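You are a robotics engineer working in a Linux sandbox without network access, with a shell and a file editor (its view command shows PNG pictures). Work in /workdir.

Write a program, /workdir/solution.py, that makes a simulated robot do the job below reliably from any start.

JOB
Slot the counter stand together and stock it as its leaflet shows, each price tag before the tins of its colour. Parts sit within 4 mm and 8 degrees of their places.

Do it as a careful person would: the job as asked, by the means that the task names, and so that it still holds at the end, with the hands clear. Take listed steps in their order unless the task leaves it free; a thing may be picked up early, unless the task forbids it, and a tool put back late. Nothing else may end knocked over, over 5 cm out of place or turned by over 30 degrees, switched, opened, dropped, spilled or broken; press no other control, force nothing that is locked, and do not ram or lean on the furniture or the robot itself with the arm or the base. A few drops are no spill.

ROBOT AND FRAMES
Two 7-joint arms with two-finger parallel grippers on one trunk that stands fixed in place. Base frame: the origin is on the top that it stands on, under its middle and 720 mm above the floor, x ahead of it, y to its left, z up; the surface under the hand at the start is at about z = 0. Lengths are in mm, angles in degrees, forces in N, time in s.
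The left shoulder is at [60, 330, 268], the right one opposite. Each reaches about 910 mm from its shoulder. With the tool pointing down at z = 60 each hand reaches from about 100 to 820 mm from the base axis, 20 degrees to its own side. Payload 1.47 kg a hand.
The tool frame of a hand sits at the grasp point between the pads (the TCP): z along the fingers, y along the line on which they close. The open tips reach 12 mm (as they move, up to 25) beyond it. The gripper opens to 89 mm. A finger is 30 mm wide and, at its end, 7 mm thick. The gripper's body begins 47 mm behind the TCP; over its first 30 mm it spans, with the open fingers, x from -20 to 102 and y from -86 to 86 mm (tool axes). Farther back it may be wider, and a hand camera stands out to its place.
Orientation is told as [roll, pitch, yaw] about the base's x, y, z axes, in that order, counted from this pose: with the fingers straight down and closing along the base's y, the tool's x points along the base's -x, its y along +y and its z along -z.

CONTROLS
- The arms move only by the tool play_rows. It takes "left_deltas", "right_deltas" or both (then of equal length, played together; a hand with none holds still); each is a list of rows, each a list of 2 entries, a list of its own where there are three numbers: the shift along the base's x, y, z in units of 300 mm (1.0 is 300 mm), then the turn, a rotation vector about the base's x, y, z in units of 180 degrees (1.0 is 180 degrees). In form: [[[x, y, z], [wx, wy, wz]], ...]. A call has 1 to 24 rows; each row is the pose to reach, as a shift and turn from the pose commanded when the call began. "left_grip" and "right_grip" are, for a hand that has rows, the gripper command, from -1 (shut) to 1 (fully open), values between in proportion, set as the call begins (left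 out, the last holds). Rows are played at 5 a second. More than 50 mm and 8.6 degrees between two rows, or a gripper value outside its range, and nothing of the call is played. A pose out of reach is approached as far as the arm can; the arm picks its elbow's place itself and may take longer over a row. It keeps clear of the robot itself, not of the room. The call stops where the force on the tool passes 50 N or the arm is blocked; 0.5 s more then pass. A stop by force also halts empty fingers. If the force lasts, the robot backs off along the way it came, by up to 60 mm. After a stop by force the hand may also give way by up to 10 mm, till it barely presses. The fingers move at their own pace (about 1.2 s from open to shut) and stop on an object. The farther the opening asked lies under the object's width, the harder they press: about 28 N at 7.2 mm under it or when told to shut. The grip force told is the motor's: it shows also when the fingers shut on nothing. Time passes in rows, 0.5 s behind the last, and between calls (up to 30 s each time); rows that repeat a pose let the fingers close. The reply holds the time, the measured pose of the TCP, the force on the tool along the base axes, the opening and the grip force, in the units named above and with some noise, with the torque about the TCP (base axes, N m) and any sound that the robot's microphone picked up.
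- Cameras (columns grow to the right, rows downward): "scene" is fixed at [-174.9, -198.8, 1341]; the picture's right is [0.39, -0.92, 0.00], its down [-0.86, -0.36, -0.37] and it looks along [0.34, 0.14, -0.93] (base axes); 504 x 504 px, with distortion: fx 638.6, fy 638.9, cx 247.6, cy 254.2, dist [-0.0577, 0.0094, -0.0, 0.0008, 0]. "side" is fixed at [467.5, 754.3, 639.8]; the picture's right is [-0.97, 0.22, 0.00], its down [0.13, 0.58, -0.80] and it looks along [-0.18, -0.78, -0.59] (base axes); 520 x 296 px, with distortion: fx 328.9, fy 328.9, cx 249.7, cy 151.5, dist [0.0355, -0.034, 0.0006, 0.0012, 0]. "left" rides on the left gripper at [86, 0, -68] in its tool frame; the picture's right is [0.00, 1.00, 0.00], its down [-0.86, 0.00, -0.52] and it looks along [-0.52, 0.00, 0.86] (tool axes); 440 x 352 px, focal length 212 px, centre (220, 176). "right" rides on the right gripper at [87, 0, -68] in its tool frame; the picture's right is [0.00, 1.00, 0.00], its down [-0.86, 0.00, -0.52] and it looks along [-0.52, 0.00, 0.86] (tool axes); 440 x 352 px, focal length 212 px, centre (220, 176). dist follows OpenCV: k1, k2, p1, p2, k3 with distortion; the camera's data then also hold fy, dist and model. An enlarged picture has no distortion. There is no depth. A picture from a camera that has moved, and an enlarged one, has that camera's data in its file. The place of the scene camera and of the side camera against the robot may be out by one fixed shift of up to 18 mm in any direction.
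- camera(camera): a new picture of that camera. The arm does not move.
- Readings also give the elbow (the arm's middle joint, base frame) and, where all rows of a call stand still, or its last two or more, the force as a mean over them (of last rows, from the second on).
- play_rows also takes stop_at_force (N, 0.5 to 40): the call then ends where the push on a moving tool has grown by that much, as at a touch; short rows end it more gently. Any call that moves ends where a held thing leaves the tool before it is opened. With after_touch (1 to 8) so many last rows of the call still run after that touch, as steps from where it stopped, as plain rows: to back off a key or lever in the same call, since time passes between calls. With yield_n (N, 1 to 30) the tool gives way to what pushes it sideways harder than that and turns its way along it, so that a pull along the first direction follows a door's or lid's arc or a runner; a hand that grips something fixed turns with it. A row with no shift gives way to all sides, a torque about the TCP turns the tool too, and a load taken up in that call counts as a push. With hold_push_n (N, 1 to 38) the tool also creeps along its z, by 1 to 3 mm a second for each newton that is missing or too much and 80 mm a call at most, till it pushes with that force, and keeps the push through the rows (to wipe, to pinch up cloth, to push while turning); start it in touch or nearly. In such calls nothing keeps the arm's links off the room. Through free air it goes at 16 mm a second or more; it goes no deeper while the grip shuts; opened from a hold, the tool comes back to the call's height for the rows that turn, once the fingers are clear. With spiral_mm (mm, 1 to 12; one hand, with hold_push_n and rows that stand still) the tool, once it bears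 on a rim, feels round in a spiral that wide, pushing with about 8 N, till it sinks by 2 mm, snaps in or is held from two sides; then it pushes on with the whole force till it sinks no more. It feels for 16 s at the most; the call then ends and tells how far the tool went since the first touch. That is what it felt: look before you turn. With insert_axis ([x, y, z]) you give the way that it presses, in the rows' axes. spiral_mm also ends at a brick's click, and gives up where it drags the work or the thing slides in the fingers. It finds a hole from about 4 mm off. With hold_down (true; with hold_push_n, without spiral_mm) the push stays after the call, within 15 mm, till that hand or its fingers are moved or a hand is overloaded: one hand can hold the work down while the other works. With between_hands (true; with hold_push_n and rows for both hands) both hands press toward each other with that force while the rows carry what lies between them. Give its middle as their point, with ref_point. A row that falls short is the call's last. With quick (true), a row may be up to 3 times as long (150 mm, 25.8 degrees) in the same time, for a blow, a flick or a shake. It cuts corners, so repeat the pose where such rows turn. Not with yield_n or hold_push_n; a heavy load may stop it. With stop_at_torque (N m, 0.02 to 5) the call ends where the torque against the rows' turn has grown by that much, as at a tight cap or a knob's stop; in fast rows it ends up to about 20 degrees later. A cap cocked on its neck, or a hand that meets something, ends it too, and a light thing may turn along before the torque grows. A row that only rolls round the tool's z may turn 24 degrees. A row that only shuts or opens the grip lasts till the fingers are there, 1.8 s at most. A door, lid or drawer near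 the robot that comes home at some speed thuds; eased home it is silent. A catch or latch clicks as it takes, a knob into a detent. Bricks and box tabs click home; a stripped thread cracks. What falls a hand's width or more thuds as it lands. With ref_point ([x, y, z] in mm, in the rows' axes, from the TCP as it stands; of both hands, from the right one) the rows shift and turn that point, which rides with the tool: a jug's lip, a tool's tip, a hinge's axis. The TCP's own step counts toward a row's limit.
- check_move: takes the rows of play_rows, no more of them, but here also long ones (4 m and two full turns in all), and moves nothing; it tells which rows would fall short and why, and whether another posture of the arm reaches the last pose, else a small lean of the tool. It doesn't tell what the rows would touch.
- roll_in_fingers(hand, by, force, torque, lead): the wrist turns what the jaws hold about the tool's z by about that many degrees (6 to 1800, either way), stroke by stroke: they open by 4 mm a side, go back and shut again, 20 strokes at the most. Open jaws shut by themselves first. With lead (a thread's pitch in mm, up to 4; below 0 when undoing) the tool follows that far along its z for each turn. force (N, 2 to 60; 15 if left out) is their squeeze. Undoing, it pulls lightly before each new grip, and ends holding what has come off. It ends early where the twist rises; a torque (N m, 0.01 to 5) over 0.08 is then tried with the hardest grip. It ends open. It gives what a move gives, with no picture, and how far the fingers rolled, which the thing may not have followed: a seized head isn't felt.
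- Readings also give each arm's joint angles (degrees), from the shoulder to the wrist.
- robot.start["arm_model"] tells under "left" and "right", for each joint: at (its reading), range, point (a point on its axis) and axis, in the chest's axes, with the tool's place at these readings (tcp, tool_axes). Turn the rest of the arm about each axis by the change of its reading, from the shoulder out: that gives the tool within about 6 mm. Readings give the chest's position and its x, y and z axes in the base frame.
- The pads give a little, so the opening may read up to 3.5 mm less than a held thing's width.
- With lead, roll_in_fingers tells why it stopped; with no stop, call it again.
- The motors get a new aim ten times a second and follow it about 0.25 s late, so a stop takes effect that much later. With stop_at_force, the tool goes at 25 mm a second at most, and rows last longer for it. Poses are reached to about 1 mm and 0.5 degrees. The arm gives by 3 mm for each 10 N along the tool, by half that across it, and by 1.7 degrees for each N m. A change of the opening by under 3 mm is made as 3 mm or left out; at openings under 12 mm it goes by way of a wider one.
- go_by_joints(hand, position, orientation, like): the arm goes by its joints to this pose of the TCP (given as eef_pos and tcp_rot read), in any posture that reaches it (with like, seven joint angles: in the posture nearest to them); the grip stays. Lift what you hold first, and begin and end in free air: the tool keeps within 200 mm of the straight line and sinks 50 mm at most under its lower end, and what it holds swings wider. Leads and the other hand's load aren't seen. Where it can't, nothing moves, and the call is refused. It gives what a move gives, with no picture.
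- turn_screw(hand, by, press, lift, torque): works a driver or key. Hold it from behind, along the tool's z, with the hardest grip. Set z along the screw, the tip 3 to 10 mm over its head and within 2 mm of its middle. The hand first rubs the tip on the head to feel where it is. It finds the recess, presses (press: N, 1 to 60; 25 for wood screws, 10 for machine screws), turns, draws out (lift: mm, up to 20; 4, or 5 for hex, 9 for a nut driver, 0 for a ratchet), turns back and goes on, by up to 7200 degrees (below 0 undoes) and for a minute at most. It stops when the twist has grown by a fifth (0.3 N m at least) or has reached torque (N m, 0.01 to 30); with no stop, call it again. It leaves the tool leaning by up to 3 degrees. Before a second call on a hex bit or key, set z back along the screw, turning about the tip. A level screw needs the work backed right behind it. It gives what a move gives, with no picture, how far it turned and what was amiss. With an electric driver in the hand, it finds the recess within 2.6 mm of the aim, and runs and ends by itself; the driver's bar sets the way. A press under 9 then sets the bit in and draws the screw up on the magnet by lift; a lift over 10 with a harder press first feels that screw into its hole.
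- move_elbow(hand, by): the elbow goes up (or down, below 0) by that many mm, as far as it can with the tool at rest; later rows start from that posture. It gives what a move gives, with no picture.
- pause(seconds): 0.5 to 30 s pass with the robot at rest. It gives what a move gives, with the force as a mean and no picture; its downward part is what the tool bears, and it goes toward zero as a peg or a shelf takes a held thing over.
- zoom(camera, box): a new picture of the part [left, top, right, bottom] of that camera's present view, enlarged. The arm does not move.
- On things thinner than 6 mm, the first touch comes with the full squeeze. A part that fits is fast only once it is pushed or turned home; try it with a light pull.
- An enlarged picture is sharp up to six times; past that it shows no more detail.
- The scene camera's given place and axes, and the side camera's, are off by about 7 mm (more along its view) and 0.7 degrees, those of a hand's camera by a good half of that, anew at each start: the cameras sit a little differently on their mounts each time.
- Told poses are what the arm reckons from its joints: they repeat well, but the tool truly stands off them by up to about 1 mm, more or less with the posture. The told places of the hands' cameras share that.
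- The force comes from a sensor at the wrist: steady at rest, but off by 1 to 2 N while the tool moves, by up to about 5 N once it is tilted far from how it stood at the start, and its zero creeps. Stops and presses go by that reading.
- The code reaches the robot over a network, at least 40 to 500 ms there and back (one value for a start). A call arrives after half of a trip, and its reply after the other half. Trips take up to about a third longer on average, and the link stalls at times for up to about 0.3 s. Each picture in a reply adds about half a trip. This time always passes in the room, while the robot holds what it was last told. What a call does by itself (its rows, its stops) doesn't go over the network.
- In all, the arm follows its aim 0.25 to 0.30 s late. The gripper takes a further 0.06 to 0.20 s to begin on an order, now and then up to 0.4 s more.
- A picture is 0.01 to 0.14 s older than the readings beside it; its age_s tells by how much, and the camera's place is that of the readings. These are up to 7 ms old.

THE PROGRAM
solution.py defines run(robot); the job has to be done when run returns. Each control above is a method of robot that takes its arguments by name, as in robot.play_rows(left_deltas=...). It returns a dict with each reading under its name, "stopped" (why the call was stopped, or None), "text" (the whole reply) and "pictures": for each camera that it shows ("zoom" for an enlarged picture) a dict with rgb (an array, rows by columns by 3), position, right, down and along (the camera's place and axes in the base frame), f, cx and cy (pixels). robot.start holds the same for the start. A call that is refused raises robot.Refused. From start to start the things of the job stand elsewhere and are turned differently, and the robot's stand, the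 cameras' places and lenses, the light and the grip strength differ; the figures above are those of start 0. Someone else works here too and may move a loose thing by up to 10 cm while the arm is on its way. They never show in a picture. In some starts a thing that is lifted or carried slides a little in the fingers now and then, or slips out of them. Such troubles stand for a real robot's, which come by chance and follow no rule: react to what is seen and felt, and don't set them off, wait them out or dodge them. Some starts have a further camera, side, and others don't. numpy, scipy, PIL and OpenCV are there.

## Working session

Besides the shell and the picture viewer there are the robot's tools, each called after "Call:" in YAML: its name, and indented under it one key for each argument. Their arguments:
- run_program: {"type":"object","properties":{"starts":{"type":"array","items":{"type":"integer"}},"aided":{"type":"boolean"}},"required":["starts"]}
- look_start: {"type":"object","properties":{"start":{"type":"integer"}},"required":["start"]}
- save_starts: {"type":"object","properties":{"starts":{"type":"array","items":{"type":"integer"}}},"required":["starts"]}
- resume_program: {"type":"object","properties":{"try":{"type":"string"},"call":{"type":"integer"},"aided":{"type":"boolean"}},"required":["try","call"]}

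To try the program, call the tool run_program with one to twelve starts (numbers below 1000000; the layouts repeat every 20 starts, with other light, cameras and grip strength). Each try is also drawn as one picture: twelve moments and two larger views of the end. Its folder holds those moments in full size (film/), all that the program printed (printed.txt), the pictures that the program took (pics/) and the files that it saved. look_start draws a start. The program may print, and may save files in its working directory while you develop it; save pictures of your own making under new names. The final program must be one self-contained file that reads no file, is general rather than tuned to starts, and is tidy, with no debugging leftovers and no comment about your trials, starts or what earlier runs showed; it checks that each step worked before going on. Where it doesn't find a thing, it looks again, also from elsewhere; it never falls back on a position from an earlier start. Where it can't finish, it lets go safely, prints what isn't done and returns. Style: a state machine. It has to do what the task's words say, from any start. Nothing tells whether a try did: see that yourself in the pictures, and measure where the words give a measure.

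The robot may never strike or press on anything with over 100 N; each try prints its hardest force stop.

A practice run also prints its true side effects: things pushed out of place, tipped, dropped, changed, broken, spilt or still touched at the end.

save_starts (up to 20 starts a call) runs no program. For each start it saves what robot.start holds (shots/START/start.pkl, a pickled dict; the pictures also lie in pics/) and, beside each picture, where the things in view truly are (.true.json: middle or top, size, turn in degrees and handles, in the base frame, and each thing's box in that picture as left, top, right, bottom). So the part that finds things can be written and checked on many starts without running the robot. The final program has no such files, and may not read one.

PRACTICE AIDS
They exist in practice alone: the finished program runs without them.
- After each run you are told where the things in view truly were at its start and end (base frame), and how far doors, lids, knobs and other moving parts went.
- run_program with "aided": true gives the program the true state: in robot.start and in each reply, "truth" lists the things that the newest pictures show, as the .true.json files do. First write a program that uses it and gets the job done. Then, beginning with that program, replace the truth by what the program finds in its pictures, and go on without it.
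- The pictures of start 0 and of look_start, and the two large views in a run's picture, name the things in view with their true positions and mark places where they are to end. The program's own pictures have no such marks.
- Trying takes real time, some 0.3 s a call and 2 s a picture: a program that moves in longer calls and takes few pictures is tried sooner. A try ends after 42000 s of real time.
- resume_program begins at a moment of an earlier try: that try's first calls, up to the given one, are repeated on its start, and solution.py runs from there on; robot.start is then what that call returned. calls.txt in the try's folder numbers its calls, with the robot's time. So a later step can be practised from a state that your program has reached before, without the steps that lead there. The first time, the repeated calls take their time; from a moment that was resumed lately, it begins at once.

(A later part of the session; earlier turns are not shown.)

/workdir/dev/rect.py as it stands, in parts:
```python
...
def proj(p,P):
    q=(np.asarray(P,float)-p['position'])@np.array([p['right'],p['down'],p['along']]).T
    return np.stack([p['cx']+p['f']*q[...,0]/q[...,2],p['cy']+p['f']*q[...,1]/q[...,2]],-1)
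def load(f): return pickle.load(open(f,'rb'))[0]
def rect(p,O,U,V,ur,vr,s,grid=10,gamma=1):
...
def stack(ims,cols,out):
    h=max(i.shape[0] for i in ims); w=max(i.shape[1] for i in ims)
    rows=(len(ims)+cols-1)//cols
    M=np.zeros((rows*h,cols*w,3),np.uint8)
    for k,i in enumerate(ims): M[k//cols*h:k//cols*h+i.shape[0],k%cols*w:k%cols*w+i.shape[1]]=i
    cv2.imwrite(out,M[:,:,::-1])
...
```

View /workdir/my/m.png

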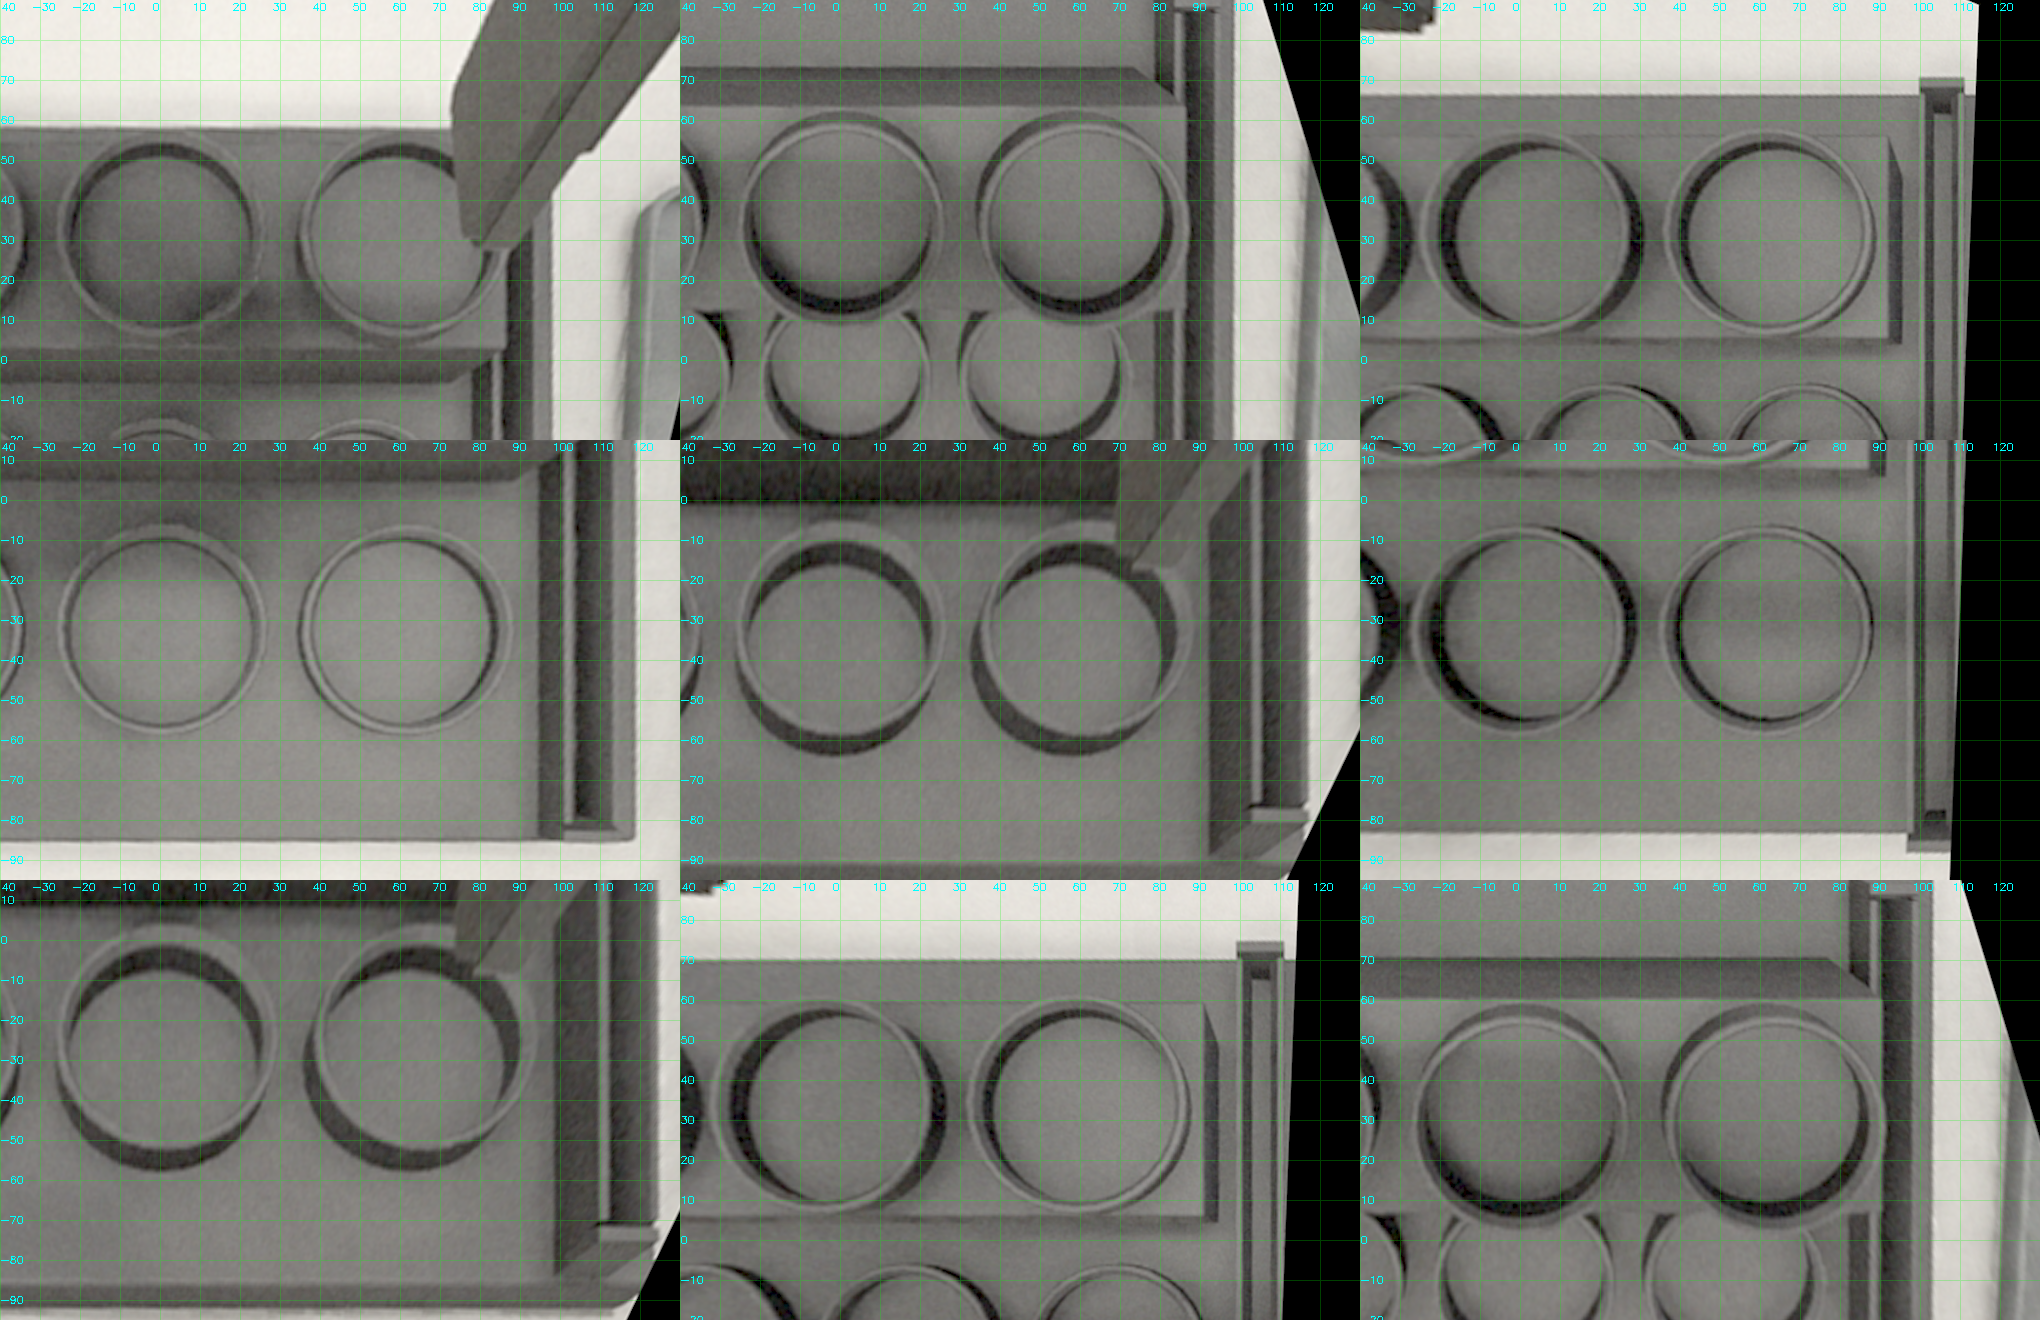

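```bash
cd /workdir; mkdir -p src; cat > src/10_geometry.py <<'EOF'
"""Slot the counter stand together and stock it as its leaflet shows.

The program keeps a 3-D model of the table top, which it fits to the edges and
colours in its pictures, and plans every grip and arm move against that model.
A state machine (class Job, at the end) takes the parts in the leaflet's order.
Lengths are in mm, angles in degrees, forces in N; poses are 4 x 4 matrices.
"""
import itertools
from functools import cached_property, lru_cache

import cv2
import numpy as np
from scipy.spatial import ConvexHull
from scipy.spatial.transform import Rotation

# ---------------------------------------------------------------- geometry

X, Y, Z = np.eye(3)


def pose_of(shift=(0, 0, 0), turn=(0, 0, 0)):
    """Pose(s) from shift(s) and rotation vector(s)."""
    shift, turn = np.broadcast_arrays(np.asarray(shift, float), np.asarray(turn, float))
    pose = np.zeros(shift.shape[:-1] + (4, 4))
    axes = Rotation.from_rotvec(turn.reshape(-1, 3).copy(), degrees=True).as_matrix()
    pose[..., :3, :3] = axes.reshape(shift.shape[:-1] + (3, 3))
    pose[..., :3, 3] = shift
    pose[..., 3, 3] = 1
    return pose


def frame(origin, y_axis, z_axis):
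    """Pose with the given z axis, and its y axis as near as can be to the given one."""
    z_axis = unit(z_axis)
    x_axis = unit(np.cross(y_axis, z_axis))
    pose = np.eye(4)
    pose[:3] = np.column_stack([x_axis, np.cross(z_axis, x_axis), z_axis, origin])
    return pose


def turn_of(pose):
    return Rotation.from_matrix(pose[..., :3, :3]).as_rotvec(degrees=True)


def heading(pose):
    return np.degrees(np.arctan2(pose[1, 0], pose[0, 0]))


def moved(pose, shift):
    """The pose shifted along the base's axes."""
    return pose_of(shift) @ pose


def apart(first, second):
    """Distance and angle between two poses."""
    step = inv(first) @ second
    return norm(step[..., :3, 3]), norm(turn_of(step))


def apply(pose, points):
    """Points carried by one pose, or by each of many."""
    return np.asarray(points) @ np.swapaxes(pose[..., :3, :3], -1, -2) + (
        pose[:3, 3] if pose.ndim == 2 else pose[..., None, :3, 3])


def inv(pose):
    return np.linalg.inv(pose)


def norm(vectors):
    return np.linalg.norm(vectors, axis=-1)


def unit(vectors):
    return np.asarray(vectors) / np.maximum(norm(vectors), 1e-9)[..., None]


def angle(first, second):
    return np.degrees(np.arccos(np.clip(np.sum(unit(first) * unit(second), -1), -1, 1)))


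def grid(*values):
    """All combinations of the values, one to a row."""
    return np.stack(np.meshgrid(*values, indexing="ij"), -1).reshape(-1, len(values)).astype(float)


def span(reach, step):
    """Values from -reach to reach, with 0 among them."""
    count = int(np.ceil(reach / step))
    return np.linspace(-reach, reach, 2 * count + 1)


class Solid:
    """A convex piece of a shape, given by its corners."""

    def __init__(self, corners):
        self.corners = np.asarray(corners, float)
        self.planes = np.unique(ConvexHull(self.corners).equations.round(5) + 0.0, axis=0)

    def heights(self, points):
        return points @ self.planes[:, :3].T + self.planes[:, 3]

    def distance(self, points):
        over = self.heights(points)
        return norm(np.maximum(over, 0)) + np.minimum(over.max(-1), 0)

    def lines(self):
        on = np.abs(self.heights(self.corners)) < 0.02
        return [self.corners[[i, j]] for i, j in itertools.combinations(range(len(on)), 2)
                if (on[i] & on[j]).sum() >= 2]

    def hides(self, eye, points, grown):
        """Whether the solid, grown by so much, lies between the eye and each point."""
        start, end = self.heights(eye) - grown, self.heights(points) - grown
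        with np.errstate(divide="ignore", invalid="ignore"):
            crossing = start / (start - end)
        enter = np.where(start > 0, crossing, 0).max(-1)
        leave = np.where(end > 0, crossing, 1).min(-1)
        return (enter < leave) & ~((start > 0) & (end > 0)).any(-1)

    def skin(self, step):
        """Points spread over the faces, with their normals."""
        points, normals = [], []
        for plane, height in zip(self.planes, self.heights(self.corners).T):
            ring = self.corners[np.abs(height) < 0.02]
            side = ring[1:][np.argmin(norm(ring[1:] - ring[0]))] - ring[0]
            face = frame(ring[0], side, plane[:3])
            flat = apply(inv(face), ring)
            low, size = flat.min(0), np.ptp(flat, axis=0)
            counts = np.maximum(np.round(size / step), 1)
            spots = apply(face, low + size * (grid(*map(np.arange, counts)) + 0.5) / counts)
            spots = spots[self.heights(spots).max(-1) < 0.05]
            points.append(spots)
            normals.append(np.tile(plane[:3], (len(spots), 1)))
        return np.vstack(points), np.vstack(normals)


class Drum(Solid):
    """An upright cylinder."""

    def __init__(self, radius, low, high, x=0, y=0):
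        super().__init__(np.vstack([circle(x, y, z, radius, 20)[:-1] for z in (low, high)]))
        self.middle, self.half = np.array([x, y, (low + high) / 2]), [radius, (high - low) / 2]

    def distance(self, points):
        points = points - self.middle
        over = np.stack([norm(points[..., :2]), np.abs(points[..., 2])], -1) - self.half
        return norm(np.maximum(over, 0)) + np.minimum(over.max(-1), 0)


def box(xs, ys, zs):
    return Solid(grid(xs, ys, zs))


def slab(outline, ys):
    """A convex outline in x and z, drawn out along y."""
    return Solid([(x, y, z) for x, z in outline for y in ys])


def circle(x, y, z, radius, count=36):
    turns = np.linspace(0, 2 * np.pi, count + 1)
    return np.column_stack([x + radius * np.cos(turns), y + radius * np.sin(turns), turns * 0 + z])


def dotted(lines, step):
    """Points along polylines, and the lines' directions there."""
    points, ways = [np.zeros((0, 3))], [np.zeros((0, 3))]
    for line in lines:
        line = np.asarray(line, float)
        for start, end in zip(line[:-1], line[1:]):
            count = int(norm(end - start) / step + 0.6)
            points.append(start + np.outer((np.arange(count) + 0.5) / max(count, 1), end - start))
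            ways.append(np.tile(unit(end - start), (count, 1)))
    return np.vstack(points), np.vstack(ways)


class Shape:
    """Solids (for sight lines and clearance) and the edges that show in a picture."""

    def __init__(self, solids, lines=(), step=4.0):
        self.solids, self.step = solids, step
        self.dots, self.ways = dotted(lines, step)
        self.corners = np.vstack([solid.corners for solid in solids])
        self.low, self.high = self.corners.min(0), self.corners.max(0)

    def edges(self, eye):
        return self.dots, self.ways

    @cached_property
    def skin(self):
        points, normals = zip(*(solid.skin(2.5 * self.step) for solid in self.solids))
        return np.vstack(points), np.vstack(normals)

    @cached_property
    def feelers(self):
        """Points that stand for the shape when its clearance is reckoned."""
        lines = [line for solid in self.solids for line in solid.lines()]
        return np.vstack([self.corners, dotted(lines, 2 * self.step)[0], self.skin[0]])

    def distance(self, points, within):
        """Distance of each point from the shape; only a lower bound beyond `within`."""
        distance = np.maximum(self.low - points, points - self.high).max(-1)
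        near = distance < within
        if near.any():
            distance[near] = np.min([solid.distance(points[near]) for solid in self.solids], 0)
        return distance

    def hides(self, eye, points, grown):
        hidden = np.zeros(len(points), bool)
        rays = unit(points - eye)
        miss = norm(np.cross((self.low + self.high) / 2 - eye, rays))
        near = miss < norm(self.high - self.low) / 2 + grown + 1
        if near.any():
            hidden[near] = np.any([solid.hides(eye, points[near], grown)
                                   for solid in self.solids], 0)
        return hidden


EOF
cat > src/30_kinematics.py <<'EOF'
# -------------------------------------------------------------- kinematics

HANDS = ("left", "right")
SENSE = {"left": -1, "right": 1}
DOWN = np.diag([-1.0, 1, -1, 1])
UPPER_ARM, FOREARM, WRIST = (52.5, 0, 293), (-77.5, 0, 342.5), (-76, 0, 247)
JOINTS_LOW = np.array([-150, -100, -1, 35, -110, 18, -160])
JOINTS_HIGH = np.array([150, 100, 1, 174, 110, 150, 160])
FULL_GAP = 89.0
CAMERA_MOUNT = frame((86, 0, -68), (-0.856, 0, -0.517), (-0.517, 0, 0.856))

# Balls (x, y, z, radius) that enclose the links, each in the frame of its link.
LINK_BALLS = {
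    0: [(0, 0, -250, 68), (0, 0, -195, 54), (0, 0, -145, 54), (0, 5, -95, 60), (0, 50, -55, 60),
        (0, 70, 0, 62)],
    1: [(0, 0, 0, 62), (0, 0, 60, 54), (0, 0, 115, 54), (0, 0, 170, 54)],
    2: [(15, -15, 220, 58), (40, -50, 260, 56), (52, -65, 293, 58)],
    3: [(0, 0, 0, 58), (-35, 10, 30, 54), (-70, 5, 70, 54), (-77, 0, 120, 48),
        (-77, 0, 170, 48)],
    4: [(0, 0, -130, 48), (0, 25, -90, 46), (0, 50, -50, 40), (0, 50, 0, 44)],
    5: [(0, 0, 0, 50), (0, -35, 0, 48), (-40, 0, 10, 52), (-76, 0, -10, 50), (-76, 0, 35, 48),
        (-76, 0, 78, 50)],
}


def shoulder(hand):
    return np.array([60, -330 * SENSE[hand], 268.0])


def link_poses(hand, joints):
    """Poses of the seven links for joint angles (..., 7); the last is the tool's."""
    joints = np.asarray(joints, float)
    origins = {0: shoulder(hand), 3: UPPER_ARM, 4: FOREARM, 6: WRIST}
    pose, poses = np.eye(4), []
    for index in range(7):
        axis = Y if index % 2 else SENSE[hand] * Z
        turn = joints[..., index, None] + (180 if index == 6 else 0)
        pose = pose @ pose_of(origins.get(index, (0, 0, 0)), turn * axis)
        poses.append(pose)
    return poses


def arm_balls(hand, joints):
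    poses = link_poses(hand, joints)
    middles = [apply(poses[link], np.array(balls)[:, :3]) for link, balls in LINK_BALLS.items()]
    return np.concatenate(middles, -2), np.vstack(list(LINK_BALLS.values()))[:, 3]


def posture(hand, tools):
    """Joint angles, with the elbow on top, for tool poses (n, 4, 4); NaN if out of range."""
    along = tools[:, :3, 2]
    hub = tools[:, :3, 3] - WRIST[2] * along - shoulder(hand)
    upper, fore = norm(UPPER_ARM), norm(FOREARM)
    upper_crook, fore_crook = (np.arctan2(link[0], link[2]) for link in (UPPER_ARM, FOREARM))
    forward = unit(hub * [1, 1, 0])
    out = np.zeros_like(hub)
    for _ in range(25):
        out = unit(out + unit(forward - along * np.sum(forward * along, -1, keepdims=True)))
        wrist = hub + WRIST[0] * out
        reach = norm(wrist)
        swing = np.arctan2(wrist[:, 1], wrist[:, 0])
        rise = np.arccos(np.clip((upper**2 + reach**2 - fore**2) / (2 * upper * reach), -1, 1))
        fold = np.arccos(np.clip((reach**2 - upper**2 - fore**2) / (2 * upper * fore), -1, 1))
        lean = np.arccos(wrist[:, 2] / reach) - rise - upper_crook
        bend = fold + upper_crook - fore_crook
        axes = Rotation.from_euler("ZY", np.column_stack([swing, lean + bend])).as_matrix()
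        forward = axes[:, :, 2]
    hand_axes = np.swapaxes(axes, 1, 2) @ tools[:, :3, :3]
    twist = np.arctan2(hand_axes[:, 1, 2], hand_axes[:, 0, 2])
    nod = np.arccos(np.clip(hand_axes[:, 2, 2], -1, 1))
    roll = np.arctan2(-hand_axes[:, 2, 1], hand_axes[:, 2, 0])
    sense = SENSE[hand]
    joints = np.degrees(np.column_stack(
        [sense * swing, lean, 0 * lean, bend, sense * twist, nod, sense * roll]))
    good = ((joints >= JOINTS_LOW) & (joints <= JOINTS_HIGH)).all(-1)
    good &= norm(link_poses(hand, joints)[-1][:, :3, 3] - tools[:, :3, 3]) < 1
    joints[~good] = np.nan
    return joints


EOF
cat src/10_geometry.py src/30_kinematics.py > /tmp/k.py; cat >> /tmp/k.py <<'EOF'
import sys,pickle; sys.path.insert(0,'dev')
from rect import proj,load,stack
ims=[]
def draw(p,J,s):
    im=cv2.resize(p['rgb'],None,fx=s,fy=s)
    for h,j in J.items():
        B,r=arm_balls(h,j)
        for b,rr in zip(B,r):
            dv=b-p['position']
            if dv@p['along']<rr*1.5: continue
            c=apply(frame(b,[.3,.2,.9],dv),circle(0,0,0,rr))
            cv2.polylines(im,[(proj(p,c)*s).astype(np.int32)],True,(255,0,0),1)
    return im
for i in (0,3,5,6,12,2):
    s=pickle.load(open(f'shots/{i}/start.pkl','rb'))
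    J={h:s[h+'_joint angles'] for h in HANDS}
    for h in HANDS:
        T=link_poses(h,J[h])[-1]; print((T[:3,3]-s[h+'_eef_pos']).round(1),turn_of(T@DOWN).round(1),J[h],posture(h,T[None]).round())
    if i in(3,5,6,2): ims.append(draw(s['pictures']['scene'],J,1.2))
d='runs/006_start0/'
ims.append(draw(load(d+'e_side.pkl'),{'right':[-86.5, -26.2, -2.1, 99.5, -1.0, 106.6, 1.3],'left':[-86.4, -26.1, -2.4, 99.4, -0.8, 106.7, 1.1]},1.2))
ims.append(draw(load(d+'e_l1.pkl'),{'right':[-86.5, -26.2, -2.1, 99.5, -1.0, 106.6, 1.3]},1.4))
stack(ims,3,'my/m.png')
EOF
python3 /tmp/k.py
```

```text
[ 0.4  0.4 -0.1] [ 0.  -0.1  0.2] [24.0, 5.4, 14.0, 92.3, -1.4, 82.4, -141.7] [[  37.    5.    0.   92.   -0.   82. -143.]]
[ 0.1 -0.4  0.3] [-0.1 -0.1 -0.1] [56.5, -44.4, -31.3, 125.9, -21.5, 93.7, -148.4] [[nan nan nan nan nan nan nan]]
[-0.5 -0.1 -0.2] [0.  0.1 0. ] [14.7, 10.4, 22.8, 93.4, -4.1, 77.1, -141.9] [[  35.   10.    0.   93.    0.   77. -145.]]
[-0.   0.1 -0. ] [-0. -0. -0.] [-64.8, -40.0, 33.5, 135.3, 21.1, 80.3, 138.4] [[-20. -32.  -0. 136.  -0.  76. 160.]]
[-0.3 -0.2 -0.4] [0.  0.1 0. ] [46.5, 2.0, 1.0, 104.8, 0.0, 73.3, -132.5] [[  47.    2.    0.  105.    0.   73. -133.]]
[ 0.  -0.5 -0.1] [ 0.  -0.1 -0.1] [-58.5, -30.1, 21.5, 130.3, 10.9, 78.2, 138.2] [[-31. -28.  -0. 131.   0.  77. 149.]]
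[-0.1  0.1 -0.5] [ 0. -0. -0.] [26.5, 7.6, 13.4, 93.2, -1.8, 79.4, -139.9] [[  39.    7.    0.   93.   -0.   79. -141.]]
[-0.1 -0.1 -0.3] [ 0.   0.1 -0.1] [57.3, -48.3, -31.7, 127.0, -23.2, 96.2, -147.6] [[nan nan nan nan nan nan nan]]
[0.2 0.2 0.2] [-0.  -0.1 -0. ] [4.1, 17.6, 33.3, 90.3, -9.9, 75.0, -141.3] [[  32.   15.    0.   90.    0.   74. -148.]]
[0.  0.1 0.2] [ 0.  -0.   0.1] [58.0, -50.7, -31.8, 127.6, -24.3, 97.7, -147.0] [[nan nan nan nan nan nan nan]]
[-0.4  0.4 -0.4] [0.  0.1 0. ] [75.0, -37.8, -41.2, 118.6, -23.8, 91.6, -140.3] [[nan nan nan nan nan nan nan]]
[-0.1 -0.1 -0.2] [ 0.1 -0.2  0.1] [43.5, -27.9, -0.1, 125.8, -0.1, 81.9, -136.7] [[  43.  -28.   -0.  126.   -0.   82. -137.]]
```

View /workdir/my/m.png

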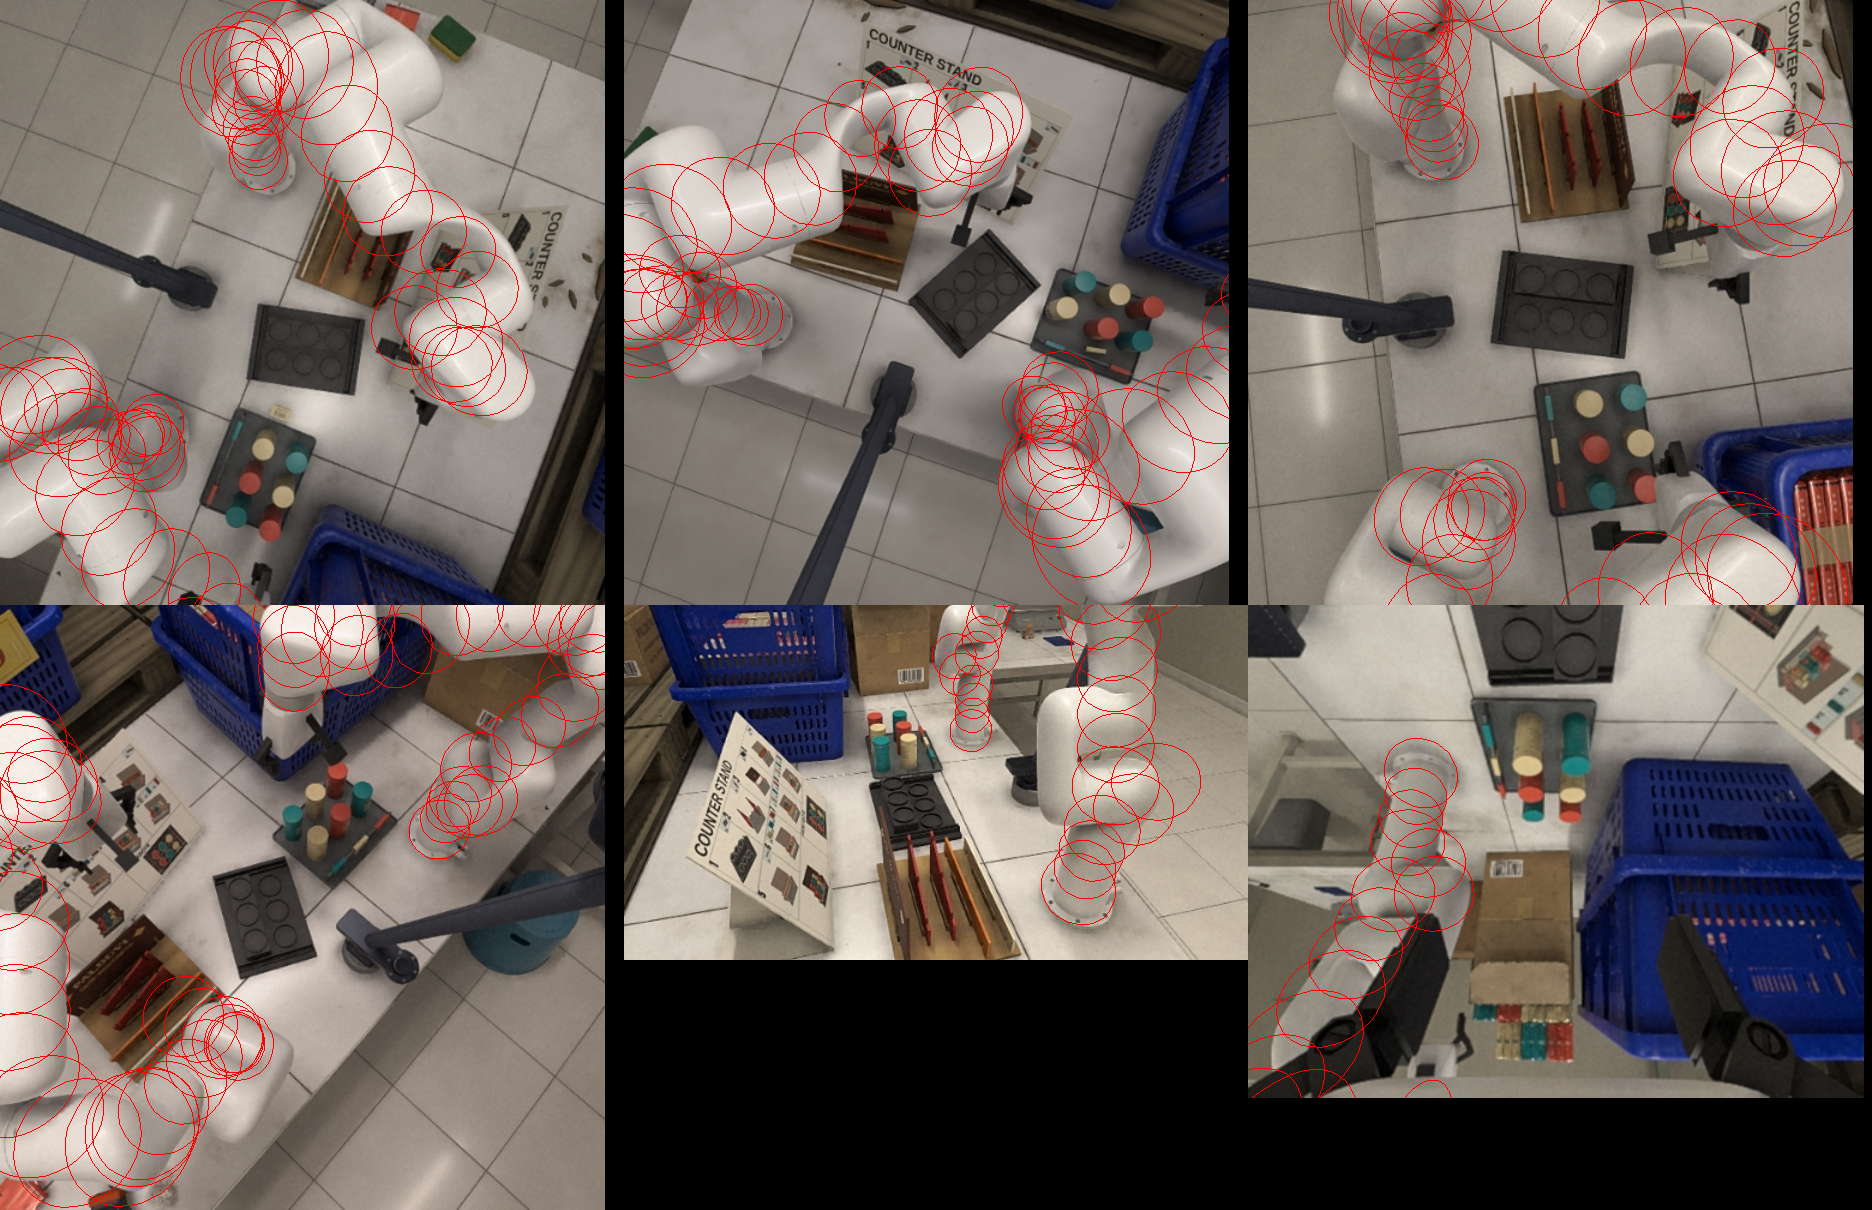

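```bash
cd /workdir; python3 - <<'EOF'
import re
s=open('src/30_kinematics.py').read()
a=s.index('LINK_BALLS = {'); b=s.index('def shoulder')
s=s[:a]+'''LINK_BALLS = {
    0: [(0, 0, -262, 66), (0, 0, -205, 52), (0, 0, -155, 52), (0, 0, -105, 58), (0, -45, -65, 58),
        (0, 0, 0, 60)],
    1: [(0, -72, 0, 62), (0, -68, 60, 52), (0, -55, 110, 54), (0, 0, 115, 58), (0, 0, 165, 54)],
    2: [(0, 0, 215, 56), (25, 50, 245, 54), (52, 65, 293, 56)],
    3: [(0, 0, 0, 58), (-35, 45, 25, 50), (-35, 0, 30, 54), (-70, 5, 60, 54), (-77, 0, 110, 48),
        (-77, 0, 160, 48)],
    4: [(0, 0, -135, 48), (0, 0, -105, 48), (0, 55, -75, 36), (0, 70, -40, 38), (0, 58, 0, 46)],
    5: [(0, 10, 0, 46), (0, -20, 0, 46), (-40, 0, -10, 50), (-76, 0, -35, 48), (-76, 0, 5, 46),
        (-76, 0, 42, 46), (-76, 0, 82, 52)],
}


'''+s[b:]
open('src/30_kinematics.py','w').write(s)
k=open('/tmp/k.py').read(); k=k[k.index('import sys,pickle'):]
open('/tmp/k.py','w').write(open('src/10_geometry.py').read()+s+k)
EOF
python3 /tmp/k.py >/dev/null
```

```text
(no output)
```

View /workdir/my/m.png

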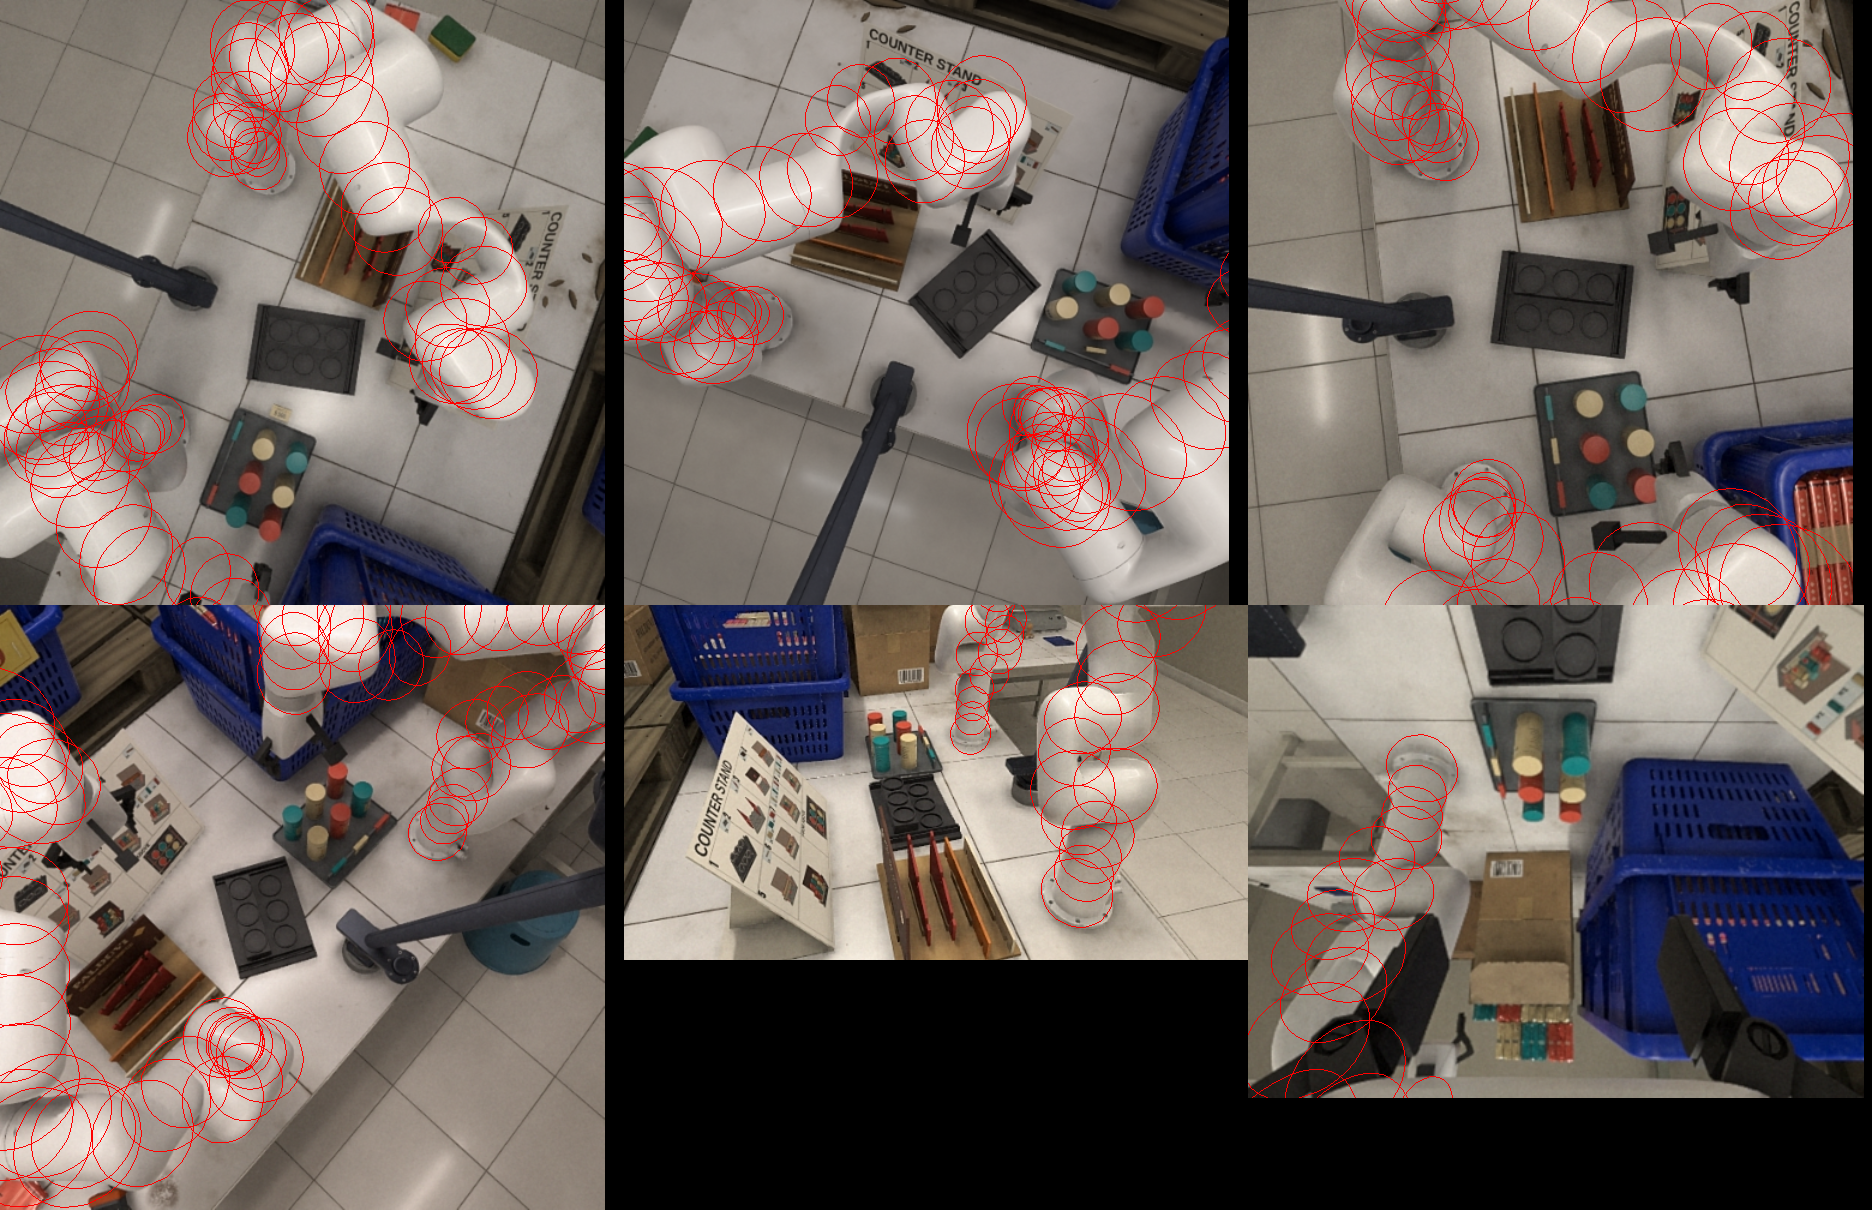

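```bash
cd /workdir; python3 - <<'EOF'
s=open('src/30_kinematics.py').read()
s=s.replace('''    2: [(0, 0, 215, 56), (25, 50, 245, 54), (52, 65, 293, 56)],
    3: [(0, 0, 0, 58), (-35, 45, 25, 50), (-35, 0, 30, 54), (-70, 5, 60, 54), (-77, 0, 110, 48),
        (-77, 0, 160, 48)],''','''    2: [(0, 0, 210, 54), (25, 0, 250, 56), (52, 0, 293, 58)],
    3: [(0, 65, 0, 56), (-35, 65, 35, 54), (-70, 50, 70, 52), (-77, 0, 75, 54), (-77, 0, 120, 48),
        (-77, 0, 165, 48)],''')
s=s.replace('''# Balls (x, y, z, radius) that enclose the links, each in the frame of its link.''','''# Balls (x, y, z, radius) that enclose the left arm's links; the right arm is its mirror image.''')
s=s.replace('''    middles = [apply(poses[link], np.array(balls)[:, :3]) for link, balls in LINK_BALLS.items()]''','''    middles = [apply(poses[link], np.array(balls)[:, :3] * [1, -SENSE[hand], 1])
               for link, balls in LINK_BALLS.items()]''')
s+='''def tip_reach(gap):
    """How far the finger tips stand beyond the TCP at this opening."""
    return np.sqrt(54.7**2 - (gap / 2 - 9.5) ** 2) - 29.7


HOUSING = Shape([Solid(np.vstack([grid((-20, 31), (-46, 46), [-44]), grid((-23, 34), (-52, 52), [-58]),
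                                  grid((-38, 38), (-46, 46), [-150])])),
                 box((-55, -28), (-18, 18), (-118, -78))], step=6)
CAMERA_CASE = Shape([slab([(72, -78), (95, -64), (108, -84), (85, -97)], (-15, 15)),
                     slab([(34, -112), (34, -124), (84, -92), (79, -82)], (-6, 6))], step=6)


@lru_cache(maxsize=None)
def fingers(gap):
    tip, inner = tip_reach(gap), gap / 2
    knuckle_y = np.interp(gap, (0, 45, 89), (51, 70, 85))
    knuckle_z = np.interp(gap, (0, 22, 67, 89), (-33, -37, -53, -63))
    plate = [(-16, tip - 39), (-16, tip - 3), (-13, tip), (13, tip), (16, tip - 3), (16, tip - 39)]
    joint = [(inner + 2, tip - 39), (inner + 15, tip - 40), (inner + 16, tip - 50),
             (inner / 2 + 22, -48), (inner / 2 + 8, -48)]
    knuckle = [(inner + 14, tip - 42), (knuckle_y, knuckle_z), (knuckle_y, knuckle_z - 6),
               (48, knuckle_z - 26), (inner + 14, -48)]
    solids = []
    for side in (-1, 1):
        solids += [slab(plate, (side * inner, side * (inner + 6))),
                   box((-8.3, 8.3), (side * (inner + 6), side * (inner + 12.5)), (tip - 40, tip - 7.5)),
                   Solid([(x, side * y, z) for y, z in joint for x in (-16, 16)]),
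                   Solid([(x, side * y, z) for y, z in knuckle for x in (-8, 8)])]
    return Shape(solids, step=2.5)


@lru_cache(maxsize=None)
def gripper_balls(gap):
    """Small balls that cover the gripper's surface."""
    middles, radii = [], []
    for shape, cell, radius in ((fingers(gap), 4, 0.5), (HOUSING, 9, 3), (CAMERA_CASE, 9, 4)):
        _, kept = np.unique(np.floor(shape.feelers / cell), axis=0, return_index=True)
        middles.append(shape.feelers[kept])
        radii.append(np.full(len(kept), radius))
    return np.vstack(middles), np.concatenate(radii)


'''
open('src/30_kinematics.py','w').write(s)
EOF
cat > /tmp/a.py <<'EOF'
import sys; sys.path.insert(0,'dev')
from rect import *
def ax(yaw): 
    a=np.radians(yaw); return np.array([np.cos(a),np.sin(a),0]),np.array([-np.sin(a),np.cos(a),0])
d='runs/002_start0/'
ims=[rect(load(d+'s7.pkl'),[284,-273,10],*ax(-91),(-130,130),(-110,120),3.4),rect(load(d+'s5.pkl'),[318,286,8],*ax(-89),(-140,140),(-120,120),3.3),rect(load(d+'s7.pkl'),[284,-273,99],*ax(-91),(-130,130),(-110,120),3.4)]
U,V=ax(-89); ims.append(rect(load('runs/004_start0/R_all.pkl'),[318,286,8],U,V,(-60,140),(-120,120),3.3))
stack(ims,2,'my/m.png')
EOF
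python3 /tmp/a.py
```

```text
(no output)
```

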